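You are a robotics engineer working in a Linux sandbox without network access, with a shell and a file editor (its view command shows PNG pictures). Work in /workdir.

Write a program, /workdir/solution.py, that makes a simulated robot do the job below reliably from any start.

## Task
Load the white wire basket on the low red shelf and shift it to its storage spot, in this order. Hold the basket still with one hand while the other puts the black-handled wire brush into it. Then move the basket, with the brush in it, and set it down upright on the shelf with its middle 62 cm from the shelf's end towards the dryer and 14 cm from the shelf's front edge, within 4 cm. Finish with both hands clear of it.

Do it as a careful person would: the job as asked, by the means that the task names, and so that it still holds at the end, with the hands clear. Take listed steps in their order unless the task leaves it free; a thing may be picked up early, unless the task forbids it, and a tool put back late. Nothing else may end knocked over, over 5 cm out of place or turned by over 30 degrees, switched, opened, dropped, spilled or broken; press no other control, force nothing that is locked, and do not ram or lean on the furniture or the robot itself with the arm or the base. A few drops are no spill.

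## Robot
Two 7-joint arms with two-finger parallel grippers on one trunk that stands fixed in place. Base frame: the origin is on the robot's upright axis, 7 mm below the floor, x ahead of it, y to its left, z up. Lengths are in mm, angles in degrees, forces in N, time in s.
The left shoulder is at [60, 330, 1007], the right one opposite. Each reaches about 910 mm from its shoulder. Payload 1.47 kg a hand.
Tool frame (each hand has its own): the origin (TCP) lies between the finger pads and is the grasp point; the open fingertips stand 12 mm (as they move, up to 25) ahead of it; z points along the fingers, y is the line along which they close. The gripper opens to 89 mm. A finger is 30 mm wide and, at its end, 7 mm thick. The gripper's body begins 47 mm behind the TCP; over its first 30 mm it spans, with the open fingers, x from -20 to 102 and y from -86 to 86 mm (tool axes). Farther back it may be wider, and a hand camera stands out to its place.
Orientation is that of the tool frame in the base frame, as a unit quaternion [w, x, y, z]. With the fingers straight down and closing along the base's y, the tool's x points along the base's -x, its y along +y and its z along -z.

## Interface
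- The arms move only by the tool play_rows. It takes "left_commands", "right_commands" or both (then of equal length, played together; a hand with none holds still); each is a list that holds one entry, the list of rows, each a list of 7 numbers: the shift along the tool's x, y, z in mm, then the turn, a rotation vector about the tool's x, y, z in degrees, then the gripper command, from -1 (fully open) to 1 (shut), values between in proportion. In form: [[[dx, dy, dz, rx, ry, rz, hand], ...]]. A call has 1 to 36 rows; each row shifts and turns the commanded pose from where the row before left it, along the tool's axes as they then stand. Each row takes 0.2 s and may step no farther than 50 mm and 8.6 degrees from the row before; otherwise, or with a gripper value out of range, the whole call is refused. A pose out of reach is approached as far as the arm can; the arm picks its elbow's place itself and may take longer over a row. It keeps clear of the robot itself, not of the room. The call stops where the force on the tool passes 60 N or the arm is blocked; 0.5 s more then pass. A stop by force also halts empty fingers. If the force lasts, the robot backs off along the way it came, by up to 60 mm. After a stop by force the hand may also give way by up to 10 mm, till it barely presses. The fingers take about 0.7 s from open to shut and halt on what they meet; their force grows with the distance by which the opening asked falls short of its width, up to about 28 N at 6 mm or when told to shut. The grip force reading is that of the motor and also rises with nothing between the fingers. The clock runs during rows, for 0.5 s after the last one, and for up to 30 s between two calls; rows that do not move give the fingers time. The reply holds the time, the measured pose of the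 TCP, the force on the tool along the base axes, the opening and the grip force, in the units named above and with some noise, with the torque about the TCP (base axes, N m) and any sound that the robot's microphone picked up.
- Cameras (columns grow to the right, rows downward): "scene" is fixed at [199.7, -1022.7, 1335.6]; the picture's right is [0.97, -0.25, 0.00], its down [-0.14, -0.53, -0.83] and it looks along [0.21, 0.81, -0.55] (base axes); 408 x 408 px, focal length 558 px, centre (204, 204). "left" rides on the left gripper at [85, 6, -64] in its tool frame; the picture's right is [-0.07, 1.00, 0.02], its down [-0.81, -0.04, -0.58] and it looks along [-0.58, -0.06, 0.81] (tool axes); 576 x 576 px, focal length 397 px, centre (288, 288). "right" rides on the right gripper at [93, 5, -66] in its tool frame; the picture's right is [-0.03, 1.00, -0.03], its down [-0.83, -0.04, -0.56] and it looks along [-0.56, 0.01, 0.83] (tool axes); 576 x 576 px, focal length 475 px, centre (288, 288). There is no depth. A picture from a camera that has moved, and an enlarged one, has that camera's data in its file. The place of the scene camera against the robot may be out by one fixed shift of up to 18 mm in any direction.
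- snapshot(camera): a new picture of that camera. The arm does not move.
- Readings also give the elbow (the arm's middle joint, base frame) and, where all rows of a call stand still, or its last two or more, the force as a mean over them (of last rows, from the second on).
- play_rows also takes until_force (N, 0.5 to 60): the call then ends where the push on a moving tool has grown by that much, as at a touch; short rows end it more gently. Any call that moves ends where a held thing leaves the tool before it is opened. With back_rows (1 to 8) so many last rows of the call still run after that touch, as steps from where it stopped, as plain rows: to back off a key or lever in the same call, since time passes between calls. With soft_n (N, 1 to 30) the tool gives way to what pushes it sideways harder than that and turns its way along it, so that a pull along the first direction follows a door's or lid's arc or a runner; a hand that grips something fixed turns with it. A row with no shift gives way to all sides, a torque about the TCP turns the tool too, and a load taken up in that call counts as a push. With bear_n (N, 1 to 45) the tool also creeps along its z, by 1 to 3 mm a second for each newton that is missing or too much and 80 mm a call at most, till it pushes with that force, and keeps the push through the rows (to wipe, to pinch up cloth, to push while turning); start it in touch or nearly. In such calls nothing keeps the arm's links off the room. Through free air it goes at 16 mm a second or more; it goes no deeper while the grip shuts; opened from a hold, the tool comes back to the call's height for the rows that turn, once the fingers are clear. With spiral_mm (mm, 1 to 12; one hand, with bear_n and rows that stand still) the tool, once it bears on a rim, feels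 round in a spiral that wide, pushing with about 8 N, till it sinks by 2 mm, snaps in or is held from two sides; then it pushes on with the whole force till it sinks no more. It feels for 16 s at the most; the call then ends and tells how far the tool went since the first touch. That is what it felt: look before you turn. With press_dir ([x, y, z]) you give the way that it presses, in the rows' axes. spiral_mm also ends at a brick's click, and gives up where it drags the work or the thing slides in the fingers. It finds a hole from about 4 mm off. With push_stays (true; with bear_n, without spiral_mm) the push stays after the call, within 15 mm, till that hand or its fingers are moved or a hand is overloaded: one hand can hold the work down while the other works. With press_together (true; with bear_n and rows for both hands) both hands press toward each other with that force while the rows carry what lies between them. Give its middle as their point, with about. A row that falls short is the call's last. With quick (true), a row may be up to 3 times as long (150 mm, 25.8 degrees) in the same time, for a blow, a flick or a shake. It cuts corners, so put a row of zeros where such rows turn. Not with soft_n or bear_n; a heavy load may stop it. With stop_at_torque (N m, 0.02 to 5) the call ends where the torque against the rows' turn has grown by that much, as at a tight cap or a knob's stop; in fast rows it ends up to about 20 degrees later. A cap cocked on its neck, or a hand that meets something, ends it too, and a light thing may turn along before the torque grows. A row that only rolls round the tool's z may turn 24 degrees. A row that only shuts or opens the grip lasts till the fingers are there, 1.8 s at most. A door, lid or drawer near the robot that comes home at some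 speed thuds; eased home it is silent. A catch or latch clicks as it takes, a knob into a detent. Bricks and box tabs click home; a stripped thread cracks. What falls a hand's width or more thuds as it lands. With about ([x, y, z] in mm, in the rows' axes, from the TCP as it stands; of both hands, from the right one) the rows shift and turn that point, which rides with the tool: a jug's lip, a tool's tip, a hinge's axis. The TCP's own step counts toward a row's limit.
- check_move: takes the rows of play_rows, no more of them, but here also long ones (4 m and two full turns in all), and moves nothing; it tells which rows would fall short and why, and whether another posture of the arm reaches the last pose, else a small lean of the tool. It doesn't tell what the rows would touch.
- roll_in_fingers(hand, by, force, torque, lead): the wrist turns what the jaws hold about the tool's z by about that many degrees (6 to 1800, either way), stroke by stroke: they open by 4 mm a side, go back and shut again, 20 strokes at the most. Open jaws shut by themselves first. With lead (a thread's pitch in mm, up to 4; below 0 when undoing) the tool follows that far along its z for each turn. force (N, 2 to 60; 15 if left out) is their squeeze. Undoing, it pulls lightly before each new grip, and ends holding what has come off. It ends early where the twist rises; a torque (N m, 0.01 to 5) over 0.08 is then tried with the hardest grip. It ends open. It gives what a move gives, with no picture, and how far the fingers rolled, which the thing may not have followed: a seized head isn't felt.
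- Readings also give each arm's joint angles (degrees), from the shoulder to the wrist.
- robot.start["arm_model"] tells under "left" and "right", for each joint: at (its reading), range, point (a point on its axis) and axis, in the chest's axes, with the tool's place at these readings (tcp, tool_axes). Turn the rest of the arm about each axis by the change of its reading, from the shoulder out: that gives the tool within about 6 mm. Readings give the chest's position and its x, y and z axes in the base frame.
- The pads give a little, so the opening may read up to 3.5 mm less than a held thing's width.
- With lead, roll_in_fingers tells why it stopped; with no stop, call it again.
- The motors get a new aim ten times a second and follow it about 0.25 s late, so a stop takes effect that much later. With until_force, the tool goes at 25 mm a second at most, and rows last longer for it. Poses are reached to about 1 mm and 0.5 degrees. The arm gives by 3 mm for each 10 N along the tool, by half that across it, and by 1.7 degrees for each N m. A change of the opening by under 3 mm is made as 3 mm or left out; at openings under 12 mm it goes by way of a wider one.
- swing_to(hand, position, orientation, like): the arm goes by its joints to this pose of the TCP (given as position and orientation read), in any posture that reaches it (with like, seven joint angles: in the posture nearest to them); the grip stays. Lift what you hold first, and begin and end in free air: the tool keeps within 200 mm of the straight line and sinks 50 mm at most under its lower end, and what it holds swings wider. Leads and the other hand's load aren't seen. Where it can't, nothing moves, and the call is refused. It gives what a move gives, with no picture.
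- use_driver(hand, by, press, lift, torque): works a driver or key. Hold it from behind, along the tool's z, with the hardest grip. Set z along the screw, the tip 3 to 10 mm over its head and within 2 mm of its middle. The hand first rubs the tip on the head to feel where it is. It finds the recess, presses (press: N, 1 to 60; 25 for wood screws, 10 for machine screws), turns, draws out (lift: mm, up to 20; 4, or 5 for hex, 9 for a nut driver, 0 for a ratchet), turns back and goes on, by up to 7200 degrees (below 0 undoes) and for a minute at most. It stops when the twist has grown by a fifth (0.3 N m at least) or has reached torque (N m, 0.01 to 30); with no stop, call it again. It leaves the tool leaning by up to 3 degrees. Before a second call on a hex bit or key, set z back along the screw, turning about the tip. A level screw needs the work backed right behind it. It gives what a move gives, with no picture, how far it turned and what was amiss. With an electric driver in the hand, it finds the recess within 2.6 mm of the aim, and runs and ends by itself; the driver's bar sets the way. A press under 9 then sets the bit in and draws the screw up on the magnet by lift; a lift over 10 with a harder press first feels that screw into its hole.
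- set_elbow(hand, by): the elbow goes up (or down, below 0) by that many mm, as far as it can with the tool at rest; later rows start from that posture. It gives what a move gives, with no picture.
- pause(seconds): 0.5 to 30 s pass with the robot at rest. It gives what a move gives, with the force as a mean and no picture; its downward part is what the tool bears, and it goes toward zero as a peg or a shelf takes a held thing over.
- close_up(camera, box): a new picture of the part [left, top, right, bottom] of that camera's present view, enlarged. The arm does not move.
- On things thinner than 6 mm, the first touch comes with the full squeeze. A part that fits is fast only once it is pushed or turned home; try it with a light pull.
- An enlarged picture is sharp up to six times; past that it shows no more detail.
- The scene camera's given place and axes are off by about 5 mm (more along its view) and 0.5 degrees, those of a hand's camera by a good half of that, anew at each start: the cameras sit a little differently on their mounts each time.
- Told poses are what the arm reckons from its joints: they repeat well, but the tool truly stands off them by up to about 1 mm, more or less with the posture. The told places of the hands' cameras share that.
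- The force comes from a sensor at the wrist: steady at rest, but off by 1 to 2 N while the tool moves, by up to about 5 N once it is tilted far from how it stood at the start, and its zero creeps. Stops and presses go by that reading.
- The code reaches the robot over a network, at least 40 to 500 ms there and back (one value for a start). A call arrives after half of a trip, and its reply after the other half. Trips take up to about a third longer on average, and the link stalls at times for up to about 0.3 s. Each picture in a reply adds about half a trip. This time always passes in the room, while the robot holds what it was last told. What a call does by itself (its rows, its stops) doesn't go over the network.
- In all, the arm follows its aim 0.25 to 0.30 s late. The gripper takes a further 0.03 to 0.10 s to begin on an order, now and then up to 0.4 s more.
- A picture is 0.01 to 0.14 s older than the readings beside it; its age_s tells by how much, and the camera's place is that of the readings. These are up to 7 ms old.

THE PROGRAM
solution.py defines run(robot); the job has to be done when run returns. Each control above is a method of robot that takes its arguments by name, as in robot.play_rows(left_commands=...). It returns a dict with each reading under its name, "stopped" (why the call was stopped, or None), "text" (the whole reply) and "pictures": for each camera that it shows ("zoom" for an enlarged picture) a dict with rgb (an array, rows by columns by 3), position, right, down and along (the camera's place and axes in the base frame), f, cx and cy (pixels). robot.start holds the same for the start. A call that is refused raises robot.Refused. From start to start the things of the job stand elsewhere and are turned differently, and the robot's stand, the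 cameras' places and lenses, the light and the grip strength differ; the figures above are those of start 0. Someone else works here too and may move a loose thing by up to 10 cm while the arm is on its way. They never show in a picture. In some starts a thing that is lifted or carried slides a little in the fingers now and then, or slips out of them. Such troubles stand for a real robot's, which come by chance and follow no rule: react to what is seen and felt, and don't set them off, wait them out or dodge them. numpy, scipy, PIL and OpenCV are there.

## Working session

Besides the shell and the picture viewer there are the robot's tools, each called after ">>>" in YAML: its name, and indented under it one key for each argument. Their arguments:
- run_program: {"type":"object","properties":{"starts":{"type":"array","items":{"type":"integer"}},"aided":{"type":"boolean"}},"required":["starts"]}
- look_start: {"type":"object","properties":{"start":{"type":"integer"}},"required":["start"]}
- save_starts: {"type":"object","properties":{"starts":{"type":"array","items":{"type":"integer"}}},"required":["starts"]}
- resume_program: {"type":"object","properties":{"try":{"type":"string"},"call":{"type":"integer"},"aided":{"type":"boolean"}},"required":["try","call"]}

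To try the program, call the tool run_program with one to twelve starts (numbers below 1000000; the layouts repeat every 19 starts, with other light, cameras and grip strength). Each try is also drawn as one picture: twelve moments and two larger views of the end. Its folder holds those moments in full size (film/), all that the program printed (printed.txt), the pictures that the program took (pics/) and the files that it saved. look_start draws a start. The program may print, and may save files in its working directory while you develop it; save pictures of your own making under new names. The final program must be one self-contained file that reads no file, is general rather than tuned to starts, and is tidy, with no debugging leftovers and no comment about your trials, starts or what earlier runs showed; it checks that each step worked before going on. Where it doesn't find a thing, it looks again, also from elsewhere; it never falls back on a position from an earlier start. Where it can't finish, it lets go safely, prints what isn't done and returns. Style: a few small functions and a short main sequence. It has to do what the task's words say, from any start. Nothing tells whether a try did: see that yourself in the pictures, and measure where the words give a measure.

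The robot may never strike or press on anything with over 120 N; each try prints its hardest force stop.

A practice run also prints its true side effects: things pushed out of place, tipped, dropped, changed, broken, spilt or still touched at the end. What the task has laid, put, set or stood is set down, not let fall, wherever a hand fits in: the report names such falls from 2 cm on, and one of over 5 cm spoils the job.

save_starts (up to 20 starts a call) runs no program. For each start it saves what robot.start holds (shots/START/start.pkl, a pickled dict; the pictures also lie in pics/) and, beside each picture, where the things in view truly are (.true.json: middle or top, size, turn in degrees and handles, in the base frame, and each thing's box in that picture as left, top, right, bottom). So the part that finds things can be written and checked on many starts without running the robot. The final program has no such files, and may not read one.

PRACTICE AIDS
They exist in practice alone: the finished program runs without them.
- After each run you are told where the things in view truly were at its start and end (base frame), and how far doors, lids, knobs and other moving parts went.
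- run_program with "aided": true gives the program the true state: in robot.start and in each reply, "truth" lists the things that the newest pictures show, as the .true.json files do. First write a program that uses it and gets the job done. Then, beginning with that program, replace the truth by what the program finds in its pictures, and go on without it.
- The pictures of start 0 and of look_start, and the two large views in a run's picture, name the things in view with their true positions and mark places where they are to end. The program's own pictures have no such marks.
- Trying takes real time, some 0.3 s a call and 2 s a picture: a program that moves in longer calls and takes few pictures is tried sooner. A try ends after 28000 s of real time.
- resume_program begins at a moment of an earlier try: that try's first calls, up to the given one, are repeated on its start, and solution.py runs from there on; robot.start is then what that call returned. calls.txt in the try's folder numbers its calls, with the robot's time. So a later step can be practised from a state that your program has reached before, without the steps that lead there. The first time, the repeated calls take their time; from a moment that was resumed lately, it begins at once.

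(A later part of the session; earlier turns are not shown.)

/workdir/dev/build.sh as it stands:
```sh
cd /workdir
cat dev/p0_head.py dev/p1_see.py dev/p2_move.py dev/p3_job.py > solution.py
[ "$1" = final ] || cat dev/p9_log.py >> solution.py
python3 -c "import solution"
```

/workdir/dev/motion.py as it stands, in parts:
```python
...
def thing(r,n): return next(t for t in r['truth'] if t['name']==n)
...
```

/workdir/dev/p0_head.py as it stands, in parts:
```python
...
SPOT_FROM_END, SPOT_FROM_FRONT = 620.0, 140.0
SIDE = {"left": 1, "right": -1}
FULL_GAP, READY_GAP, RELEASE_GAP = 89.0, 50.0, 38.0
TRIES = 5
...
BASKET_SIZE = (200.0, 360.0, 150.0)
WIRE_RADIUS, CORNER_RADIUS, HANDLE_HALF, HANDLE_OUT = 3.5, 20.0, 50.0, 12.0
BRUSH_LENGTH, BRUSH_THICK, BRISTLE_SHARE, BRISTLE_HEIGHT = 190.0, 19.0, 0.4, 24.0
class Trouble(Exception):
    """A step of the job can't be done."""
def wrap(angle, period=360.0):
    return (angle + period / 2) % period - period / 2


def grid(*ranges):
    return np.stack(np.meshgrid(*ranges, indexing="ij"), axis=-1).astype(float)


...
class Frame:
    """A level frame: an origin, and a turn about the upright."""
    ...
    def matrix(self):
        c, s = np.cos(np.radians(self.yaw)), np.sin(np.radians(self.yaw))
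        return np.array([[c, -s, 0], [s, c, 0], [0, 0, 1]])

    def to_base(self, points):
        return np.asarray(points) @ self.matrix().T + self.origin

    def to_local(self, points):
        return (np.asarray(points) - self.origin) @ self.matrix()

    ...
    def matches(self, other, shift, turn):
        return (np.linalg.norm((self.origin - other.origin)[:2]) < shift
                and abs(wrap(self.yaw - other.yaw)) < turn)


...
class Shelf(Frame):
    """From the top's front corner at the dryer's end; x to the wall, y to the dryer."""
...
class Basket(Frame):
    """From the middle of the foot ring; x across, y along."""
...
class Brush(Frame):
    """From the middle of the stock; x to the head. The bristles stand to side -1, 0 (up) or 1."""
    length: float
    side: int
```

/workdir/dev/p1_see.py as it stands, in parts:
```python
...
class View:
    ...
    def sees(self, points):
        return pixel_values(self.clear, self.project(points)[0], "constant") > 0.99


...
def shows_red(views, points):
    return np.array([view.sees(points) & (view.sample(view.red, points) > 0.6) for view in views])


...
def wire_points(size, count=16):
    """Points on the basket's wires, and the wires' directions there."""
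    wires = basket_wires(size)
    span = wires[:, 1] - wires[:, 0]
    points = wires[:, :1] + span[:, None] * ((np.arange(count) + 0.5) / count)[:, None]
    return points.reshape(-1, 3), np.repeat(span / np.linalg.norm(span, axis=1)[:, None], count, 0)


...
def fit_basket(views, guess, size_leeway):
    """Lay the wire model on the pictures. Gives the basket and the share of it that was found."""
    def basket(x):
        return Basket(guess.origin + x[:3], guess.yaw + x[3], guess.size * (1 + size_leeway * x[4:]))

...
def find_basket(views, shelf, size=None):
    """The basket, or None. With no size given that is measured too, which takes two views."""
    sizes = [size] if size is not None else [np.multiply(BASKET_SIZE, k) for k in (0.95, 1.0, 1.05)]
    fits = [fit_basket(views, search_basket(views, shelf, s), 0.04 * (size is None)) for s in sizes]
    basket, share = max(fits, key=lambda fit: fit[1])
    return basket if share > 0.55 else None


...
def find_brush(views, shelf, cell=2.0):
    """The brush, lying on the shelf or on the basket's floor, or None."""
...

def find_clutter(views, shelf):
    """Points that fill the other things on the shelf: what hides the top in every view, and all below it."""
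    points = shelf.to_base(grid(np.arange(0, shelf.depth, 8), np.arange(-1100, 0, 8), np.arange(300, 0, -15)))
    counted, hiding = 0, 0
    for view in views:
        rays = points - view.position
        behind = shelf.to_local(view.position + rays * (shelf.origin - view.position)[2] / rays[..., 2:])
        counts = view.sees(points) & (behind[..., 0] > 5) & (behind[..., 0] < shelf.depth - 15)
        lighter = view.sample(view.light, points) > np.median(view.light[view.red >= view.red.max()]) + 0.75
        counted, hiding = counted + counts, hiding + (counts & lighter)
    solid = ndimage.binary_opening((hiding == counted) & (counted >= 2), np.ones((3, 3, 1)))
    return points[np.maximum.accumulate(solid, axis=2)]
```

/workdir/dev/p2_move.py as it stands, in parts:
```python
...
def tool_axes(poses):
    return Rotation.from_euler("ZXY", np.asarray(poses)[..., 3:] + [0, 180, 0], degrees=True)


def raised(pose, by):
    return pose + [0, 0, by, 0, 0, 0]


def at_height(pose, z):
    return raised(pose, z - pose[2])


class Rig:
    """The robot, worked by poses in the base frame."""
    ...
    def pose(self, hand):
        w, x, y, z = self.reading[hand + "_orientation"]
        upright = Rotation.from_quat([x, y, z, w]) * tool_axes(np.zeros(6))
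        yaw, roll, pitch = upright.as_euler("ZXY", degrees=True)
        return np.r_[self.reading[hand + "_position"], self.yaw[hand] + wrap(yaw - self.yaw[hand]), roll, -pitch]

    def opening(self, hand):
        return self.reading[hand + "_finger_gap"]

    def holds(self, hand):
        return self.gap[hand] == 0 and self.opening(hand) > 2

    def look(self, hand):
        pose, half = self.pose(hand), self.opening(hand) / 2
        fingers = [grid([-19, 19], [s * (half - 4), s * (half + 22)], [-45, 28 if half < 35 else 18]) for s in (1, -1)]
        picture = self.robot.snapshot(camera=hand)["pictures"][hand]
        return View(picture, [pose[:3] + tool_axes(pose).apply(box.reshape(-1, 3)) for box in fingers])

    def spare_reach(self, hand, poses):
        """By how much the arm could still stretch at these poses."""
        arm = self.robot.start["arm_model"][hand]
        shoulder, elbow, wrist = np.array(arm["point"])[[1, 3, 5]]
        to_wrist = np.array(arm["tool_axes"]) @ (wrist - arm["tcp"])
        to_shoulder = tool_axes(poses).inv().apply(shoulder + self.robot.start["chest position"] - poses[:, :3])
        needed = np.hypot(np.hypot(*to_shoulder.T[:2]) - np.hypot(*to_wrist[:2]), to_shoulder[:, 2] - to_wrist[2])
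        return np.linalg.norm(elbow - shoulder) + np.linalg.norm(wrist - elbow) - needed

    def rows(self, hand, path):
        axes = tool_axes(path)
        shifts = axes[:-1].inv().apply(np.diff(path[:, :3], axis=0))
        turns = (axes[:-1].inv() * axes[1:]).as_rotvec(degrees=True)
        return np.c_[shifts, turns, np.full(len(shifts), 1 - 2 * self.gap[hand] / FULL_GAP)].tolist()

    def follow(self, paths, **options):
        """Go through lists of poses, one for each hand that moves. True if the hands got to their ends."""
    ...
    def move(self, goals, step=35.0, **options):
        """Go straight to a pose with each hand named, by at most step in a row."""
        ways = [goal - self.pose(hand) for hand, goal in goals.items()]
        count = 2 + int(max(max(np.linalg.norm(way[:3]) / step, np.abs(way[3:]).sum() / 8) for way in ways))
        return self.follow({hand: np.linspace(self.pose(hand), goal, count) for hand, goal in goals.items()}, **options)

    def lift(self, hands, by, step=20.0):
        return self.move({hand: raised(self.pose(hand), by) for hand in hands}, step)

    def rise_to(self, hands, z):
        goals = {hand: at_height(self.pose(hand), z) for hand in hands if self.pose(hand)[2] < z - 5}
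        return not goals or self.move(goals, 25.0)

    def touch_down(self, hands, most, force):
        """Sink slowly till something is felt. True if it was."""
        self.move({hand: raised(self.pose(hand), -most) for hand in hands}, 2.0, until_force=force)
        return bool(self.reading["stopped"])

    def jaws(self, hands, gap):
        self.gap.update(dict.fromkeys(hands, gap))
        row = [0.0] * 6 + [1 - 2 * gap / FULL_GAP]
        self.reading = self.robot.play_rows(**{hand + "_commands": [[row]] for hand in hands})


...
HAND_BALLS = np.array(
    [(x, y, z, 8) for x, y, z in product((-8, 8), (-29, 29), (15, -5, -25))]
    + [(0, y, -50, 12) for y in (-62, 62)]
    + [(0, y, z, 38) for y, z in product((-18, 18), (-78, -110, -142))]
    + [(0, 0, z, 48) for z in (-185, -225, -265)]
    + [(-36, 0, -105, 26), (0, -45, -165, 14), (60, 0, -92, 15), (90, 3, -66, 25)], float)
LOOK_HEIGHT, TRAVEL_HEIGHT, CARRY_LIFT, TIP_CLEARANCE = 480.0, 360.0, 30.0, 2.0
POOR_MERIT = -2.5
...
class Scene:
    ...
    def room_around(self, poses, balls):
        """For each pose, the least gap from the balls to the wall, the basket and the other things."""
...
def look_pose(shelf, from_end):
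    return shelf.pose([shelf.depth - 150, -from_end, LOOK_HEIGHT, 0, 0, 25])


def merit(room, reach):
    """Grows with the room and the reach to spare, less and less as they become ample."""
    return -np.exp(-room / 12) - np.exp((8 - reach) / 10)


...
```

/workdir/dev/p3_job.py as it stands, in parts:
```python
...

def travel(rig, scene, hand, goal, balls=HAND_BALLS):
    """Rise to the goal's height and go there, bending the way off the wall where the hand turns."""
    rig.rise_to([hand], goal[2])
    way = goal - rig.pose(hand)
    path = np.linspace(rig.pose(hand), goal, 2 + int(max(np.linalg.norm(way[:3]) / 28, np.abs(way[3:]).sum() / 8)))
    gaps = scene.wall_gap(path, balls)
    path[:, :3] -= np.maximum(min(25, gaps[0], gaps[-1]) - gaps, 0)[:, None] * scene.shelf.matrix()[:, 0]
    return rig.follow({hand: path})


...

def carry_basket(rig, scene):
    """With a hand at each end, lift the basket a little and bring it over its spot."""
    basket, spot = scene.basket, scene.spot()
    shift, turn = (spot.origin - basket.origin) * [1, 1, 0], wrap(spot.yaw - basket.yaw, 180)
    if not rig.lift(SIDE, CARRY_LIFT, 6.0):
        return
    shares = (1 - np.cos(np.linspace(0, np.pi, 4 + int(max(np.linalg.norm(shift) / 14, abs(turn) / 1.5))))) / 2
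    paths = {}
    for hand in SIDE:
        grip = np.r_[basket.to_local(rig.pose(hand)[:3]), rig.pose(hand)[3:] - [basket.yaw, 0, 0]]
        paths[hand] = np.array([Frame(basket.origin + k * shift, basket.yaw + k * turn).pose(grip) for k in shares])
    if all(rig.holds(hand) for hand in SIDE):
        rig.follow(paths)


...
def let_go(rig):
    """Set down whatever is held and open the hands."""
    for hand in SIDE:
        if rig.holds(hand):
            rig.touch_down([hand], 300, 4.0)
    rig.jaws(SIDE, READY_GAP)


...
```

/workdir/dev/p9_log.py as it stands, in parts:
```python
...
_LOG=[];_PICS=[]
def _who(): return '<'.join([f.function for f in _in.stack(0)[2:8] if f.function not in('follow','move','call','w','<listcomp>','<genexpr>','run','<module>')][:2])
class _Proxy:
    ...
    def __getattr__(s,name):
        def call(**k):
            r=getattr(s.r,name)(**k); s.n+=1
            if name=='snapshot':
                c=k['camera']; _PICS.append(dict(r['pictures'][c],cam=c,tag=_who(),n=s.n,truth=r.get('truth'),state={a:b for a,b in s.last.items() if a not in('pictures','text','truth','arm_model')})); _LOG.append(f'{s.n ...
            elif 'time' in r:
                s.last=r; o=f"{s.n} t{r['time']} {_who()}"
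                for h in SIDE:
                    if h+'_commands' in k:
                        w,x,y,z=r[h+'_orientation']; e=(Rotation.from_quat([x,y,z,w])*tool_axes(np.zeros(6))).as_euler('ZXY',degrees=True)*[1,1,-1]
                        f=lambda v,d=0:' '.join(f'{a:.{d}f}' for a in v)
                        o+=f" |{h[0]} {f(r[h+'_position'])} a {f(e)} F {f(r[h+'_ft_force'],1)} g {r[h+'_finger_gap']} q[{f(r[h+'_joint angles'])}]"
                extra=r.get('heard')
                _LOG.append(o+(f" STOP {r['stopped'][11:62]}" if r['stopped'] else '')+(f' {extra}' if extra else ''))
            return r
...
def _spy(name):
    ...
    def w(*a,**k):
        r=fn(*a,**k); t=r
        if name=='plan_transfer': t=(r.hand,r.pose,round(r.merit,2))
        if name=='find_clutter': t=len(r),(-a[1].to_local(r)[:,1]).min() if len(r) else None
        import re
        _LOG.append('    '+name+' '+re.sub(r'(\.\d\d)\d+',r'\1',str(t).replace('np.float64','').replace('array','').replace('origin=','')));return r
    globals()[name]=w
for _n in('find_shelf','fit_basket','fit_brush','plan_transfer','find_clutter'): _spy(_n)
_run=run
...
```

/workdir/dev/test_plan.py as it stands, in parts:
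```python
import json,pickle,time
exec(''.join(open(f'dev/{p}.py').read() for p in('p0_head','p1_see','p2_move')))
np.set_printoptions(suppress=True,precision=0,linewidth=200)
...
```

```bash
cd /workdir && cat > dev/layouts.py <<'E'
import json,pickle,time
np.set_printoptions(suppress=True,precision=0,linewidth=200)
class R: pass
def layout(s):
    T={}
    for c in('scene','left','right'):
        for x in json.load(open(f'shots/{s}/pics/000_{c}.true.json'))['things']: T.setdefault(x['name'],x)
    r=R(); r.start=pickle.load(open(f'shots/{s}/start.pkl','rb')); rig=Rig(r)
    sh=T['low red shelf']; S=Shelf(Frame(np.array(sh['top']),sh['yaw']).to_base([-140,840,0]),sh['yaw'],282)
    b=T['freezer basket']; B=Basket(np.array([*b['centre'][:2],sh['top'][2]+3.5]),S.yaw+wrap(b['yaw']-S.yaw,180),np.array(BASKET_SIZE))
    t=T['wire brush']; Br=Brush(Frame(np.array(t['centre']),t['yaw']).to_base([0,-12,0]),t['yaw'],190,1)
    cl=[S.to_base(grid([258,270],np.arange(-1100,-790,10),[5,20,35]).reshape(-1,3))]
    for n,rad,h,dflt in(('wood filler tube',30,290,[190,-915,0]),('enamel paint can',60,250,[50,-1005,0])):
        c=S.to_local(T[n]['centre'])*[1,1,0] if n in T else np.array(dflt)
        g=grid(np.arange(-rad,rad+1,10),np.arange(-rad,rad+1,10),np.arange(0,h,15)).reshape(-1,3)
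        cl.append(S.to_base(c+g[np.hypot(*g.T[:2])<=rad]))
    return rig,Scene(S,B,np.concatenate(cl)),Br
E
cat > dev/t_regrip.py <<'E'
exec(''.join(open(f'dev/{p}.py').read() for p in('p0_head','p1_see','p2_move','layouts')))
for s in range(19):
    rig,sc0,Br=layout(s); S=sc0.shelf; o=f'{s:2d} ub{-S.to_local(sc0.basket.origin)[1]:.0f}'
    for d in (0,-100):
      sc=replace(sc0,basket=replace(sc0.basket,origin=sc0.basket.origin+S.matrix()@[0,d,0]))
      for L,H in (('right','left'),('left','right')):
        if d and L=='left': continue
        G=grid(np.arange(70,171,20),-np.arange(480,861,20),[25],SIDE[L]*np.arange(15,106,15),[0],[-5,-15,-25]).reshape(-1,6)
        P=S.pose(G); Q=P.copy(); Q[:,0]-=72*np.cos(np.radians(P[:,3])); Q[:,1]-=72*np.sin(np.radians(P[:,3])); Q[:,3]+=180*SIDE[H]; Q[:,5]=-42-P[:,5]
        rl,rh=[np.min([sc.room_around(raised(X,z),HAND_BALLS) for z in (0,60,120)],0) for X in(P,Q)]
        el,eh=rig.spare_reach(L,P),rig.spare_reach(H,Q)
        m=merit(rl,el)+merit(rh,eh)-np.abs(G[:,5]+15)/100-np.abs(np.abs(G[:,3])-90)/300-np.abs(G[:,0]-130)/500; i=m.argmax()
        o+=f" |{L[0]} v{G[i,0]:.0f} u{-G[i,1]:.0f} y{G[i,3]:.0f} p{G[i,5]:.0f} rm {rl[i]:.0f},{rh[i]:.0f} re {el[i]:.0f},{eh[i]:.0f} m{max(m[i],-99):.1f}" if m[i]>-9 else f' |{L[0]} --'
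    print(o)
E
python3 dev/t_regrip.py
```

```text
 0 ub354 |r v130 u760 y-45 p-15 rm 39,163 re 174,51 m-0.2 |l v70 u720 y105 p-25 rm 46,30 re 43,225 m-0.4 |r v70 u780 y-30 p-15 rm 49,43 re 217,54 m-0.4
 1 ub357 |r v110 u720 y-45 p-15 rm 58,43 re 175,43 m-0.3 |l v70 u680 y105 p-25 rm 14,41 re 24,210 m-0.8 |r v70 u760 y-30 p-15 rm 50,31 re 202,25 m-0.6
 2 ub440 |r v70 u760 y-30 p-15 rm 52,42 re 161,35 m-0.4 |l v90 u580 y75 p-25 rm 14,7 re 71,201 m-1.1 |r v130 u580 y-90 p-15 rm 8,17 re 130,97 m-0.8
 3 ub294 |r v130 u740 y-75 p-15 rm 66,52 re 92,53 m-0.1 |l v90 u660 y90 p-15 rm 47,118 re 49,133 m-0.1 |r v90 u800 y-60 p-15 rm 48,40 re 119,51 m-0.2
 4 ub319 |r v130 u740 y-60 p-15 rm 42,48 re 131,56 m-0.2 |l v70 u680 y90 p-15 rm 44,30 re 40,191 m-0.3 |r v90 u760 y-30 p-15 rm 59,45 re 147,46 m-0.3
 5 ub266 |r v130 u680 y-60 p-15 rm 64,55 re 182,60 m-0.1 |l v70 u620 y105 p-15 rm 52,114 re 51,212 m-0.2 |r v70 u740 y-60 p-15 rm 65,46 re 234,56 m-0.3
 6 ub320 |r v130 u740 y-60 p-15 rm 49,65 re 96,50 m-0.1 |l v70 u660 y90 p-15 rm 32,49 re 45,164 m-0.2 |r v90 u760 y-45 p-15 rm 51,43 re 122,64 m-0.3
 7 ub320 |r v130 u720 y-60 p-15 rm 49,36 re 188,55 m-0.2 |l v70 u660 y90 p-15 rm 25,49 re 40,245 m-0.3 |r v70 u760 y-45 p-15 rm 41,39 re 229,60 m-0.3
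 8 ub212 |r v130 u700 y-90 p-15 rm 71,78 re 150,87 m-0.0 |l v130 u600 y90 p-15 rm 67,78 re 90,144 m-0.0 |r v110 u760 y-90 p-15 rm 41,48 re 175,67 m-0.1
 9 ub265 |r v130 u720 y-90 p-15 rm 71,50 re 200,57 m-0.0 |l v130 u640 y90 p-15 rm 51,39 re 49,193 m-0.1 |r v130 u760 y-60 p-15 rm 38,38 re 182,61 m-0.2
10 ub320 |r v110 u720 y-60 p-15 rm 55,43 re 215,72 m-0.2 |l v70 u660 y90 p-15 rm 24,49 re 46,256 m-0.3 |r v90 u760 y-30 p-15 rm 47,48 re 217,45 m-0.3
11 ub290 |r v110 u680 y-45 p-15 rm 69,59 re 162,49 m-0.2 |l v70 u640 y105 p-25 rm 32,118 re 28,199 m-0.5 |r v70 u720 y-30 p-15 rm 81,44 re 189,33 m-0.4
12 ub323 |r v110 u740 y-60 p-15 rm 90,49 re 203,45 m-0.2 |l v70 u660 y105 p-15 rm 28,114 re 36,212 m-0.3 |r v70 u780 y-45 p-15 rm 71,43 re 225,35 m-0.4
13 ub272 |r v110 u700 y-60 p-15 rm 73,53 re 171,47 m-0.2 |l v70 u620 y105 p-15 rm 33,114 re 38,183 m-0.3 |r v70 u740 y-45 p-15 rm 59,43 re 196,44 m-0.3
14 ub264 |r v70 u560 y-30 p-15 rm 49,46 re 279,38 m-0.4 |l -- |r v70 u640 y-30 p-5 rm 28,42 re 315,12 m-1.2
15 ub312 |r v110 u760 y-90 p-15 rm 42,53 re 215,50 m-0.1 |l v90 u660 y90 p-15 rm 37,43 re 65,223 m-0.2 |r v110 u760 y-30 p-15 rm 42,61 re 175,69 m-0.3
16 ub302 |r v130 u740 y-90 p-15 rm 42,37 re 124,60 m-0.1 |l v130 u660 y75 p-15 rm 41,75 re 41,154 m-0.1 |r v70 u780 y-75 p-15 rm 48,32 re 167,90 m-0.3
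17 ub340 |r v110 u720 y-45 p-15 rm 58,54 re 143,59 m-0.2 |l v70 u680 y105 p-25 rm 24,24 re 39,181 m-0.6 |r v70 u760 y-30 p-15 rm 57,38 re 171,43 m-0.4
18 ub420 |r v70 u740 y-30 p-15 rm 65,36 re 166,38 m-0.4 |l v70 u560 y75 p-25 rm 13,7 re 79,219 m-1.2 |r v110 u560 y-90 p-15 rm 15,16 re 148,104 m-0.6
```

```bash
cd /workdir && cat > dev/exp_chk.py <<'E'
np.set_printoptions(suppress=True,precision=0,linewidth=200)
def run(robot):
    rig=Rig(robot)
    sh=next(t for t in robot.start['truth'] if t['name']=='low red shelf'); S=Shelf(Frame(np.array(sh['top']),sh['yaw']).to_base([-140,840,0]),sh['yaw'],282)
    u0=600 if sh['yaw']<-30 else 750
    rig.move({hand: np.array([450, 220 * side, 960, 0, 0, 22.]) for hand, side in SIDE.items()})
    rig.move({'left':look_pose(S,310),'right':look_pose(S,940)})
    def pair(v,psi,a,b,z,d=72):
        P=S.pose([v,-u0,z,psi,0,-a]); return P,Frame(P[:3],P[3]).pose([-d,0,0,180,0,-b])
    def chk(h,way):
        path=np.concatenate([np.linspace(a,b,n,endpoint=False) for a,b,n in zip(way,way[1:],(24,10))]+[way[-1:]])
        return robot.check_move(**{h+'_commands':[rig.rows(h,path)]})
    for psi in(-30,-45,-60,-75,-90):
        for w in(0,-360):
            Q=pair(90,psi,15,27,25)[1]+[0,0,0,w,0,0]
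            r=chk('left',[rig.pose('left'),raised(Q,300),Q])
            if psi==-30: print({k:str(v)[:250] for k,v in r.items()})
            print(psi,w,r['text'][:110].replace('\n',' '))
    P,Q=pair(90,-80,15,27,330); print(rig.move({'left':Q}),rig.reading['left_joint angles'])
    for a,d in((15,72),(15,60),(15,50),(5,72),(0,72),(0,60)):
        P=Frame(Q[:3],Q[3]).pose([-d,0,-15,-180,0,-a]); print(a,d,chk('right',[rig.pose('right'),Frame(P[:3],P[3]).pose([100,0,100,0,0,-a]),P])['text'][:150].replace('\n',' '))
E
cat dev/p0_head.py dev/p1_see.py dev/p2_move.py dev/exp_chk.py > solution.py
```

```text
(no output)
```

>>> run_program:
  starts: [2]
  aided: true

```text
start 2: the program ran to its end; ended at 20 s after 19 calls; force stops 0; side effects: none; picture: runs/021_start2/film.png
truly, at the start (base frame, mm): wire brush middle [528.0, -324.0, 473.0], turned 134.0 degrees; freezer basket middle [526.0, 39.0, 549.0], turned 166.0 degrees; low red shelf top [563.0, -360.0, 464.0], turned 3.0 degrees; stir stick middle [500.0, -556.0, 599.0], turned 8.0 degrees; stir stick middle [495.0, -552.0, 589.0], turned 4.0 degrees; stir stick middle [491.0, -548.0, 583.0], turned 0.0 degrees; caulking gun trigger middle [445.0, -672.0, 493.0], turned to -0.0 degrees (shut 0.0, open 20.0); enamel paint can middle [494.0, -528.0, 522.0], turned -77.0 degrees; fire stop tube middle [608.0, -679.0, 608.0], turned -92.0 degrees; caulking gun middle [464.0, -719.0, 493.0], turned -11.0 degrees; used caulk cartridge middle [496.0, -782.0, 489.0], turned -11.0 degrees; painters caulk tube middle [644.0, -572.0, 608.0], turned -70.0 degrees
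truly, at the end (base frame, mm): wire brush middle [528.0, -324.0, 473.0], turned 134.0 degrees; freezer basket middle [526.0, 39.0, 549.0], turned 166.0 degrees; low red shelf top [563.0, -360.0, 464.0], turned 3.0 degrees; wood filler tube middle [631.0, -451.0, 608.0], turned -51.0 degrees; stir stick middle [500.0, -556.0, 599.0], turned 8.0 degrees; stir stick middle [495.0, -552.0, 589.0], turned 4.0 degrees; stir stick middle [491.0, -548.0, 583.0], turned 0.0 degrees; painters caulk tube middle [644.0, -572.0, 608.0], turned -70.0 degrees; enamel paint can middle [494.0, -528.0, 522.0], turned -77.0 degrees; fire stop tube middle [608.0, -679.0, 608.0], turned -92.0 degrees
truly, parts that move: caulking gun trigger turns from 0 (shut) to 20 (open) degrees: -0 at the start, -0 to -0 on the way, -0 at the end
{'stopped': 'None', 'text': 'left hand would fall short: row 28, 30, 31, 32, 33, 34 (row 28: joint 7 at its end (1 is at the shoulder); short by 20.0 mm and 0.0 degrees; another posture of the arm reaches the last pose)', 'left hand would fall short': 'row 28, 30, 31, 32, 33, 34 (row 28: joint 7 at its end (1 is at the shoulder); short by 20.0 mm and 0.0 degrees; another posture of the arm reaches the last pose)', 'truth': "[{'name': 'wire brush', 'centre': [528.0, -324.0, 473.0], 'size': [191.0, 43.0, 18.0], 'yaw': 134.0, 'tilt': 0, 'foot_top_z': [464.0, 482.0]}, {'name': 'freezer basket', 'centre': [526.0, 39.0, 549.0], 'size': [205.0, 391.0, 169.0], 'yaw': 166.0, 'ti", 'pictures': '{}'}
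-30 0 left hand would fall short: row 28, 30, 31, 32, 33, 34 (row 28: joint 7 at its end (1 is at the shoulder); sho
{'stopped': 'None', 'text': 'every row is in reach', 'every row is in reach': '', 'truth': "[{'name': 'wire brush', 'centre': [528.0, -324.0, 473.0], 'size': [191.0, 43.0, 18.0], 'yaw': 134.0, 'tilt': 0, 'foot_top_z': [464.0, 482.0]}, {'name': 'freezer basket', 'centre': [526.0, 39.0, 549.0], 'size': [205.0, 391.0, 169.0], 'yaw': 166.0, 'ti", 'pictures': '{}'}
-30 -360 every row is in reach
-45 0 every row is in reach
-45 -360 every row is in reach
-60 0 every row is in reach
-60 -360 every row is in reach
-75 0 every row is in reach
-75 -360 every row is in reach
-90 0 every row is in reach
-90 -360 left hand would fall short: row 24, 25, 26, 27, 28, 29, 30, 31, 32, 33, 34 (row 24: joint 7 at its end (1 is a
True [-100.2, -50.3, 140.5, 91.3, 70.9, 39.4, 106.5]
15 72 every row is in reach
15 60 every row is in reach
15 50 every row is in reach
5 72 every row is in reach
0 72 every row is in reach
0 60 every row is in reach
```

```bash
cd /workdir && mkdir -p dev/v1 && cp dev/p[0-3]*.py dev/v1/ && python3 - <<'E'
s=open('dev/p0_head.py').read()
s=s.replace('''SIDE = {"left": 1, "right": -1}
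''','''SIDE, OTHER = {"left": 1, "right": -1}, {"left": "right", "right": "left"}
''')
s=s.replace('''    length: float
    side: int
''','''    length: float
    side: int

    def place(self):
        return self.pose([np.zeros(6)])
''')
open('dev/p0_head.py','w').write(s)

s=open('dev/p1_see.py').read()
s=s.replace('''def find_clutter(''','''def brush_is_gone(view, brush):
    """True if the shelf's red shows where the brush's stock should lie."""
    lines = brush.to_base(grid(np.arange(-75, 76, 5), [-6, 0, 6], [0])[:, :, 0])
    return bool(np.all(shows_red([view], lines)[0].sum(0) > 0.2 * view.sees(lines).sum(0)))


def find_clutter(''')
open('dev/p1_see.py','w').write(s)

s=open('dev/p2_move.py').read()
a=s.index("    def spare_reach("); b=s.index("    def rows(")
s=s[:a]+'''    def joints(self, hand):
        """The places of the shoulder, the elbow and the wrist at the start."""
        return np.array(self.robot.start["arm_model"][hand]["point"])[[1, 3, 5]] + self.robot.start["chest position"]

    def spare_reach(self, hand, poses):
        """By how much the arm could still stretch at these poses."""
        arm, (shoulder, elbow, wrist) = self.robot.start["arm_model"][hand], self.joints(hand)
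        to_wrist = np.array(arm["tool_axes"]) @ np.subtract(arm["point"][5], arm["tcp"])
        to_shoulder = tool_axes(poses).inv().apply(shoulder - poses[:, :3])
        needed = np.hypot(np.hypot(*to_shoulder.T[:2]) - np.hypot(*to_wrist[:2]), to_shoulder[:, 2] - to_wrist[2])
        return np.linalg.norm(elbow - shoulder) + np.linalg.norm(wrist - elbow) - needed

    def bearing(self, hand, poses):
        """The yaws at which the wrist is not twisted at these places."""
        x, y, _ = (poses[:, :3] - self.joints(hand)[0]).T
        return np.degrees(np.arctan2(y, x))

'''+s[b:]
s=s[:s.index("LOOK_HEIGHT, TRAVEL_HEIGHT")]+'''LOOK_HEIGHT, TRAVEL_HEIGHT, OVER_RIM = 480.0, 360.0, 120.0
LOW_LIFT, PROP_LIFT, CARRY_LIFT = 15.0, 17.0, 30.0
POOR_MERIT = -3.0


@dataclass
class Scene:
    shelf: Shelf
    basket: Basket
    clutter: np.ndarray

    def height(self, above_shelf):
        return self.shelf.origin[2] + above_shelf

    def from_end(self, thing):
        return -self.shelf.to_local(thing.origin)[1]

    def spot(self):
        return Frame(self.shelf.to_base([SPOT_FROM_FRONT, -SPOT_FROM_END, 0]), self.shelf.yaw)

    def contains(self, brush):
        ends = self.basket.to_local(brush.to_base([[s * brush.length / 2, 0, 0] for s in (1, -1)]))
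        return bool(np.all(np.abs(ends[:, :2]) < self.basket.size[:2] / 2 + 10))

    def basket_places(self, hand):
        """Places for the brush in this hand's half of the basket."""
        local = grid([-15, 0, 15], SIDE[hand] * np.arange(0, 61, 15), [BRUSH_THICK / 2], [70, 90, 110], [0], [0])
        return either_way(self.basket.pose(local.reshape(-1, 6)))

    def shelf_places(self):
        """Places for the brush on the shelf beside the basket."""
        along = -np.arange(self.from_end(self.basket) + self.basket.size[1] / 2 + 60, 1000, 20)
        local = grid(np.arange(80, 161, 20), along, [BRUSH_THICK / 2], np.arange(0, 180, 15), [0], [0])
        return self.shelf.pose(local.reshape(-1, 6))

    def room_around(self, poses, balls):
        """For each pose, the least gap from the balls to the wall, the basket and the other things."""
        wires = wire_points(self.basket.size)[0]
        sides = [wires[wires[:, 2] == self.basket.size[2]] * [1, 1, k] for k in np.arange(0.08, 1, 0.08)]
        obstacles = cKDTree(np.r_[self.basket.to_base(np.concatenate([wires] + sides)), self.clutter])
        centres = poses[:, None, :3] + np.einsum("nij,kj->nki", tool_axes(poses).as_matrix(), balls[:, :3])
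        gaps = np.minimum(obstacles.query(centres, distance_upper_bound=120)[0],
                          self.shelf.depth - self.shelf.to_local(centres)[..., 0])
        return (gaps - balls[:, 3]).min(1)

    def room_for(self, poses, load):
        """The room for a hand. One with a load also has to keep back from the shelf's front edge."""
        if load is None:
            return self.room_around(poses, HAND_BALLS)
        return np.minimum(self.room_around(poses, np.r_[HAND_BALLS, load]), self.shelf.to_local(poses[:, :3])[:, 0] - 45)


@dataclass
class Hold:
    """A hand on the brush: its pose in the brush's axes, the width gripped, and the brush as balls in the tool's axes."""
    hand: str
    grip: np.ndarray
    width: float
    load: np.ndarray


@dataclass
class Regrip:
    """Where the brush lies while one hand props it up by an end and the other takes its middle."""
    place: np.ndarray
    middle: Hold
    end: Hold
    merit: float


def either_way(places):
    return np.r_[places, places + [0, 0, 0, 180, 0, 0]]


def shifted(poses, by):
    """The poses, moved in level axes that turn with their yaws."""
    return np.c_[poses[:, :3] + Rotation.from_euler("z", poses[:, 3:4], degrees=True).apply(by), poses[:, 3:]]


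def drawn_off(poses, by):
    """The poses, raised. A hand that leans far over to its camera's side also backs off that way."""
    return shifted(poses, [by * np.tan(np.radians(max(-poses[0, 5] - 15, 0))), 0, by])


def look_pose(shelf, from_end):
    return shelf.pose([shelf.depth - 150, -from_end, LOOK_HEIGHT, 0, 0, 25])


def merit(room, reach):
    """Grows with the room and the reach to spare, less and less as they become ample."""
    return -np.exp(-room / 12) - np.exp((8 - reach) / 10)


def make_hold(hand, brush, along, turn, roll, pitch):
    """A hold so far along the brush, with the fingertips down on what it lies on."""
    bristles = brush.side * BRISTLE_HEIGHT
    gripped = bristles * (along > brush.length * (0.5 - BRISTLE_SHARE))
    axes = tool_axes([0, 0, 0, turn, roll, pitch])
    tips = axes.apply(grid([-15, 15], [-32, 32], [22]).reshape(-1, 3))
    point = np.array([along, gripped / 2, -tips[:, 2].min() - BRUSH_THICK / 2])
    end = brush.length / 2 - 8
    outline = [(x, 0, 0) for x in np.linspace(-end, end, 7)] + [(end, bristles - 8 * brush.side, 0)]
    load = np.c_[axes.inv().apply(outline - point), np.full(len(outline), 12)]
    return Hold(hand, np.r_[point, turn, roll, pitch], BRUSH_THICK + abs(gripped), load)


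def rate(rig, scene, hold, places, load=None):
    """The hand's poses for the brush at these places, and the merit of each."""
    poses = shifted(places, hold.grip[:3]) + hold.grip * [0, 0, 0, 1, 1, 1]
    bearing = rig.bearing(hold.hand, poses)
    twist = wrap(poses[:, 3] - bearing)
    poses[:, 3] = bearing + twist
    room = scene.room_for(np.concatenate([drawn_off(poses, z) for z in (0, 60, 120)]), load).reshape(3, -1).min(0)
    return poses, merit(room, rig.spare_reach(hold.hand, poses)) - (twist / 220) ** 6


def plan_lay(rig, scene, hold, places, start):
    """The best pose in which to lay the brush at one of these places, coming from a pose; and its merit."""
    poses, merits = rate(rig, scene, hold, places, hold.load)
    merits -= np.abs(poses[:, 3] - start[3]) / 600 + np.linalg.norm((poses - start)[:, :2], axis=1) / 2000
    return poses[np.argmax(merits)], merits.max()


def plan_pinch(rig, scene, brush, places):
    """The hold that suits both taking the brush and laying it at one of its hand's places; or None."""
    def worth(hold):
        (start,), (taking,) = rate(rig, scene, hold, brush.place())
        if taking < POOR_MERIT:
            return -np.inf
        awkward = np.abs(hold.grip) @ [1, 0, 0, 0, 2, 1] / 100
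        return taking + plan_lay(rig, scene, hold, places[hold.hand], start)[1] - awkward

    grips = list(product((-12, -35), (0, 180), range(-24, 25, 8), (-15, 0, 15, 30)))
    hold = max((make_hold(hand, brush, *grip) for hand in SIDE for grip in grips), key=worth)
    return hold if worth(hold) > 1.5 * POOR_MERIT else None


def plan_regrip(rig, scene, brush, places):
    """The best of these places for both hands on the brush, back to back and each on its own side."""
    plans = []
    for hand, way in product(SIDE, (1, -1)):
        middle = make_hold(hand, brush, -7, 90 - 90 * way, 0, -15)
        end = make_hold(OTHER[hand], brush, -5 - 76 * way, 90 + 90 * way, 0, -27)
        poses, merits = rate(rig, scene, middle, places, middle.load)
        merits += rate(rig, scene, end, places)[1] - (wrap(poses[:, 3] - 90 * SIDE[hand]) / 70) ** 4
        best = np.argmax(merits)
        laying = plan_lay(rig, scene, middle, scene.basket_places(hand), poses[best])[1]
        plans.append(Regrip(places[best:best + 1], middle, end, merits[best] + laying))
    return max(plans, key=lambda plan: plan.merit)


def plan_path(rig, scene, hand, goal, load):
    """The way to a pose, bowed where that gives more room; and whether it is as clear as its ends."""
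    start = at_height(rig.pose(hand), max(rig.pose(hand)[2], goal[2] - 5))
    distance, turn = np.linalg.norm((goal - start)[:3]), np.abs(goal - start)[3:].sum()

    def path(bow, count):
        return np.linspace(start, goal, count) + np.outer(np.sin(np.linspace(0, np.pi, count)), [*bow, 0, 0, 0, 0])

    def worth(bow):
        poses = path(bow, 20)
        return merit(scene.room_for(poses, load), rig.spare_reach(hand, poses)).mean() - np.hypot(*bow) / 3000

    bows = np.linspace(-1, 1, 7) * min(distance / 2 + turn, 120)
    bow = max(product(bows, bows), key=worth)
    poses = path(bow, 2 + int(max((distance + np.pi * np.hypot(*bow)) / 32, turn / 8)))
    room = scene.room_for(poses, load)
    return poses, room.min() > min(room[0], room[-1], 15) - 3


def plan_end_grip(rig, scene, hand):
    """A pose that pinches rim and handle at this hand's end of the basket, leaning off the wall as needed."""
    _, length, height = scene.basket.size
    local = np.array([(0, SIDE[hand] * (length + HANDLE_OUT) / 2, height + 3, 0, 0, pitch) for pitch in range(15, 41, 5)])
    poses = scene.basket.pose(local)
    scores = merit(scene.room_around(poses, HAND_BALLS[-1:]), rig.spare_reach(hand, poses)) - local[:, 5] / 200
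    return poses[np.argmax(scores)]


'''
open('dev/p2_move.py','w').write(s)

s=open('dev/p3_job.py').read()
a=s.index("def travel("); b=s.index("def carry_basket(")
s=s[:a]+'''def travel(rig, scene, hand, goal, load=None):
    """Rise to the goal's height and go there. True if the hand arrived."""
    return rig.rise_to([hand], goal[2]) and rig.follow({hand: plan_path(rig, scene, hand, goal, load)[0]})


def stand_back(rig, scene, stations):
    """Open the hands named and take each up to where it looks down, so far from the shelf's end."""
    if any(rig.gap[hand] == 0 for hand in stations):
        rig.jaws(stations, READY_GAP)
    rig.rise_to(stations, scene.height(TRAVEL_HEIGHT))
    goals = {hand: look_pose(scene.shelf, np.clip(station, 150, 1000)) for hand, station in stations.items()}
    # The hand that moves outward goes first, to make way for the other.
    for hand in sorted(goals, key=lambda hand: SIDE[hand] * (rig.pose(hand) - goals[hand])[1]):
        travel(rig, scene, hand, goals[hand])


def look_around(rig, scene):
    """Let go, and find the basket and the brush anew from above. Gives the brush."""
    for shift in (0, 120, -110):
        stand_back(rig, scene, {"left": 310 + shift, "right": 690 + shift})
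        views = [rig.look(hand) for hand in SIDE]
        nearest = min(views, key=lambda view: np.linalg.norm(view.position - scene.basket.origin))
        basket, brush = find_basket([nearest], scene.shelf, scene.basket.size), find_brush(views, scene.shelf)
        if basket and brush:
            scene.basket = basket
            return brush
    raise Trouble("the brush was not found" if basket else "the basket was not found")


def take_end(rig, scene, hand):
    """Grip this hand's end of the basket, looking again on the way down. True if it is held."""
    for _ in range(TRIES):
        if rig.holds(hand):
            break
        rig.jaws([hand], READY_GAP)
        expected, grip = scene.basket, plan_end_grip(rig, scene, hand)
        if not (travel(rig, scene, hand, at_height(grip, scene.height(TRAVEL_HEIGHT))) and rig.move({hand: raised(grip, 70)})):
            break
        found = find_basket([rig.look(hand)], scene.shelf, expected.size)
        if not found:
            break
        scene.basket = found
        grip = plan_end_grip(rig, scene, hand)
        if found.matches(expected, 15, 4) and rig.move({hand: raised(grip, 50)}) and rig.feel_to(hand, grip):
            seen, share = fit_basket([rig.look(hand)], found, 0)
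            if share > 0.3 and seen.matches(found, 8, 3):
                rig.jaws([hand], 0)
    return rig.holds(hand)


def take_brush(rig, scene, hold, brush):
    """Grip the brush with the fingertips down on the shelf, looking again on the way. True if it is held."""
    hand, pose = hold.hand, rate(rig, scene, hold, brush.place())[0]
    high, near, hover, low = (drawn_off(pose, z)[0] for z in (TRAVEL_HEIGHT - 25, 180, 55, 15))
    if not rig.holds(OTHER[hand]):
        stand_back(rig, scene, {OTHER[hand]: scene.from_end(brush) + 380 * SIDE[hand]})
    rig.jaws([hand], hold.width + 27)
    if not (travel(rig, scene, hand, high) and rig.move({hand: near}, 25.0) and rig.feel_to(hand, hover)):
        return False
    if brush_is_gone(rig.look(hand), brush):
        return False
    rig.feel_to(hand, low)
    if not rig.touch_down([hand], 35, 3.0) or rig.pose(hand)[2] > low[2]:
        return False
    # The fingertips come forward as they shut.
    rig.lift([hand], hold.width / 10)
    rig.jaws([hand], 0)
    return abs(rig.opening(hand) - hold.width) < 8


def take_firmly(rig, scene, regrip, brush):
    """Prop the brush up by an end, so that the other hand gets its whole pads on the handle. True if it has."""
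    helper = regrip.end.hand
    propped = take_brush(rig, scene, regrip.end, brush) and rig.lift([helper], PROP_LIFT, 8.0)
    if not (propped and take_brush(rig, scene, regrip.middle, brush)):
        return False
    rig.jaws([helper], regrip.end.width + 22)
    return rig.move({helper: drawn_off(rig.pose(helper)[None], TRAVEL_HEIGHT - 45)[0]}, 25.0)


def lay_brush(rig, scene, hold, places):
    """Carry the brush to one of these places, low if the way is clear, and lay it there. True if it was laid."""
    hand = hold.hand
    goal = plan_lay(rig, scene, hold, places, rig.pose(hand))[0]
    low = at_height(goal, rig.pose(hand)[2] + LOW_LIFT)
    clear = plan_path(rig, scene, hand, low, hold.load)[1]
    above = low if clear else at_height(goal, scene.height(scene.basket.size[2] + OVER_RIM))
    if not (rig.holds(hand) and travel(rig, scene, hand, above, hold.load)):
        return False
    # A brush that has tipped in the fingers is pushed level again as its low end lands.
    if not ((clear or rig.feel_to(hand, low, 15.0)) and rig.touch_down([hand], 2 * LOW_LIFT, 4.0) and rig.holds(hand)):
        return False
    rig.jaws([hand], RELEASE_GAP)
    return rig.rise_to([hand], scene.height(TRAVEL_HEIGHT))


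def put_in(rig, scene, hold):
    """Lay the held brush in the basket while the other hand holds that still. True if it went so."""
    holder = OTHER[hold.hand]
    return take_end(rig, scene, holder) and lay_brush(rig, scene, hold, scene.basket_places(hold.hand)) and rig.holds(holder)


def advance_brush(rig, scene, brush):
    """Do the next thing that brings the brush nearer its place. True once it has been laid in the basket."""
    best, here = (plan_regrip(rig, scene, brush, places) for places in (scene.shelf_places(), brush.place()))
    if scene.contains(brush) or best.merit < POOR_MERIT:
        hold = plan_pinch(rig, scene, brush, {hand: scene.basket_places(hand) for hand in SIDE})
        if not hold:
            return scene.contains(brush)
        return take_end(rig, scene, OTHER[hold.hand]) and take_brush(rig, scene, hold, brush) and put_in(rig, scene, hold)
    if here.merit > 1.3 * best.merit - 0.3:
        return take_firmly(rig, scene, here, brush) and put_in(rig, scene, here.middle)
    hold = plan_pinch(rig, scene, brush, dict.fromkeys(SIDE, either_way(best.place)))
    if not hold:
        raise Trouble("no hand can get at the brush")
    if take_brush(rig, scene, hold, brush):
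        lay_brush(rig, scene, hold, either_way(best.place))
    return False


def load_basket(rig, scene):
    laid = False
    for _ in range(2 * TRIES):
        brush = look_around(rig, scene)
        if laid and scene.contains(brush):
            return
        laid = advance_brush(rig, scene, brush)
        if not laid:
            let_go(rig)
    raise Trouble("the brush could not be laid in the basket")


'''+s[b:]
open('dev/p3_job.py','w').write(s)

s=open('dev/p2_move.py').read()
s=s.replace('''    def touch_down(''','''    def feel_to(self, hand, goal, force=8.0):
        """Go slowly to a pose, stopping at any touch. True if nothing was in the way."""
        return self.move({hand: goal}, 8.0, until_force=force)

    def touch_down(''')
open('dev/p2_move.py','w').write(s)

s=open('dev/p9_log.py').read()
s=s.replace("if name=='plan_transfer': t=(r.hand,r.pose,round(r.merit,2))","if name=='plan_regrip': t=(r.middle.hand,a[1].shelf.to_local(r.place[0,:3])[:2],r.place[0,3]+r.middle.grip[3],round(r.merit,2))\n        if name=='plan_pinch' and r: t=(r.hand,r.grip)\n        if name=='fit_brush': t=r[0].side,r[1]")
s=s.replace("'plan_transfer','find_clutter'","'find_brush','plan_regrip','plan_pinch','brush_is_gone','find_clutter'")
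s=s.replace("'follow','move',","'follow','move','<dictcomp>',")
s=s.replace("extra=r.get('heard')","extra=' '.join([r.get('heard','')]+[l[:150] for l in r['text'].split('\\n') if 'short' in l or 'clear of' in l]).strip()")
open('dev/p9_log.py','w').write(s)
E
cat > dev/test_plan.py <<'E'
import sys
exec(''.join(open(f'dev/{p}.py').read() for p in('p0_head','p1_see','p2_move','layouts')))
for s in range(19):
    rig,sc,Br=layout(s); S=sc.shelf; t0=time.time()
    b,h=(plan_regrip(rig,sc,Br,p) for p in(sc.shelf_places(),Br.place())); t1=time.time()
    P=rate(rig,sc,b.middle,b.place)[0]; Q=rate(rig,sc,b.end,b.place)[0]; L,lm=plan_lay(rig,sc,b.middle,sc.basket_places(b.middle.hand),P[0])
    o=f"{s:2d} {b.middle.hand[0]} {S.to_local(b.place[0,:3])[:2]} y{P[0,3]:.0f},{Q[0,3]:.0f} m{b.merit:.1f} here {max(h.merit,-99):.1f} lay rm{sc.room_for(L[None],b.middle.load)[0]:.0f} re{rig.spare_reach(b.middle.hand,L[None])[0]:.0f}"
    H=plan_pinch(rig,sc,Br,dict.fromkeys(SIDE,either_way(b.place))); t2=time.time()
    if H:
        st=rate(rig,sc,H,Br.place())[0][0]; g=plan_lay(rig,sc,H,either_way(b.place),st)[0]; rig.pose=lambda h:st
        p,c=plan_path(rig,sc,H.hand,raised(g,15),H.load)
        o+=f" | {H.hand[0]} {H.grip[[0,4,5]]} y{st[3]:.0f}>{g[3]:.0f} rm{sc.room_for(st[None],None)[0]:.0f} path {sc.room_for(p,H.load).min():.0f} {c}"
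    print(o)
print(t1-t0,t2-t1,time.time()-t2)
E
sh dev/build.sh && python3 dev/test_plan.py
```

```text
 0 r [  80. -794.] y-78,102 m-0.6 here -4.1 lay rm26 re85 | r [-12.   0.   0.] y79>102 rm84 path 38 True
 1 r [  80. -737.] y-65,115 m-0.8 here -99.0 lay rm23 re93 | r [-12.   0.   0.] y159>115 rm42 path 27 True
 2 r [  80. -760.] y-42,-222 m-1.0 here -6.8 lay rm23 re97 | r [-12.   0.   0.] y134>138 rm43 path 19 True
 3 l [ 100. -654.] y94,-86 m-0.4 here -4.9 lay rm26 re179 | r [-12.   0.   0.] y-1>-86 rm92 path 16 True
 4 l [  80. -659.] y80,-100 m-0.5 here -4.6 lay rm28 re193 | r [-12.   0.   0.] y-10>80 rm40 path 21 True
 5 l [  80. -606.] y98,-82 m-0.5 here -99.0 lay rm28 re152 | r [-12.   0.   0.] y48>98 rm41 path 32 True
 6 l [  80. -660.] y90,-90 m-0.5 here -99.0 lay rm26 re95 | r [-12.   0.   0.] y-128>-90 rm19 path 7 True
 7 l [  80. -660.] y84,-96 m-0.6 here -1.1 lay rm26 re144 | r [-12.   0.   0.] y105>84 rm71 path 20 True
 8 l [ 120. -612.] y78,-102 m-0.4 here -4.4 lay rm28 re184 | l [-12.   0.   0.] y-172>-102 rm72 path 48 True
 9 l [ 100. -625.] y73,-107 m-0.4 here -6.1 lay rm28 re196 | r [-12.   0.   0.] y5>73 rm78 path 44 True
10 l [  80. -660.] y84,-96 m-0.6 here -0.9 lay rm26 re158 | r [-12.   0.   0.] y-89>-96 rm42 path 35 True
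11 r [ 100. -690.] y-65,115 m-0.7 here -9.0 lay rm23 re51 | r [-12.   0.   0.] y-102>-65 rm103 path 57 True
12 r [  80. -763.] y-79,101 m-0.7 here -3.1 lay rm23 re89 | r [-12.   0.   0.] y13>-79 rm23 path 23 True
13 l [  80. -612.] y100,-80 m-0.6 here -3.9 lay rm28 re175 | r [-12.   0.   0.] y3>100 rm108 path 14 True
14 r [  80. -544.] y-71,109 m-0.8 here -99.0 lay rm23 re119 | r [-12.   0.   0.] y-74>-71 rm62 path 38 True
15 l [ 100. -652.] y73,-107 m-0.4 here -4.7 lay rm28 re134 | r [-12.   0.   0.] y180>73 rm60 path 35 True
16 l [ 100. -662.] y81,-99 m-0.4 here -0.7 lay rm28 re190 | r [-12.   0.   0.] y86>81 rm49 path 43 True
17 r [  80. -720.] y-62,118 m-0.7 here -0.9 lay rm20 re48 | r [-12.   0.   0.] y-52>-62 rm79 path 41 True
18 r [  80. -740.] y-44,-224 m-1.1 here -90.4 lay rm23 re105 | r [-12.   0.   0.] y-1>-44 rm81 path 27 True
0.8880510330200195 0.37543272972106934 0.06898188591003418
```

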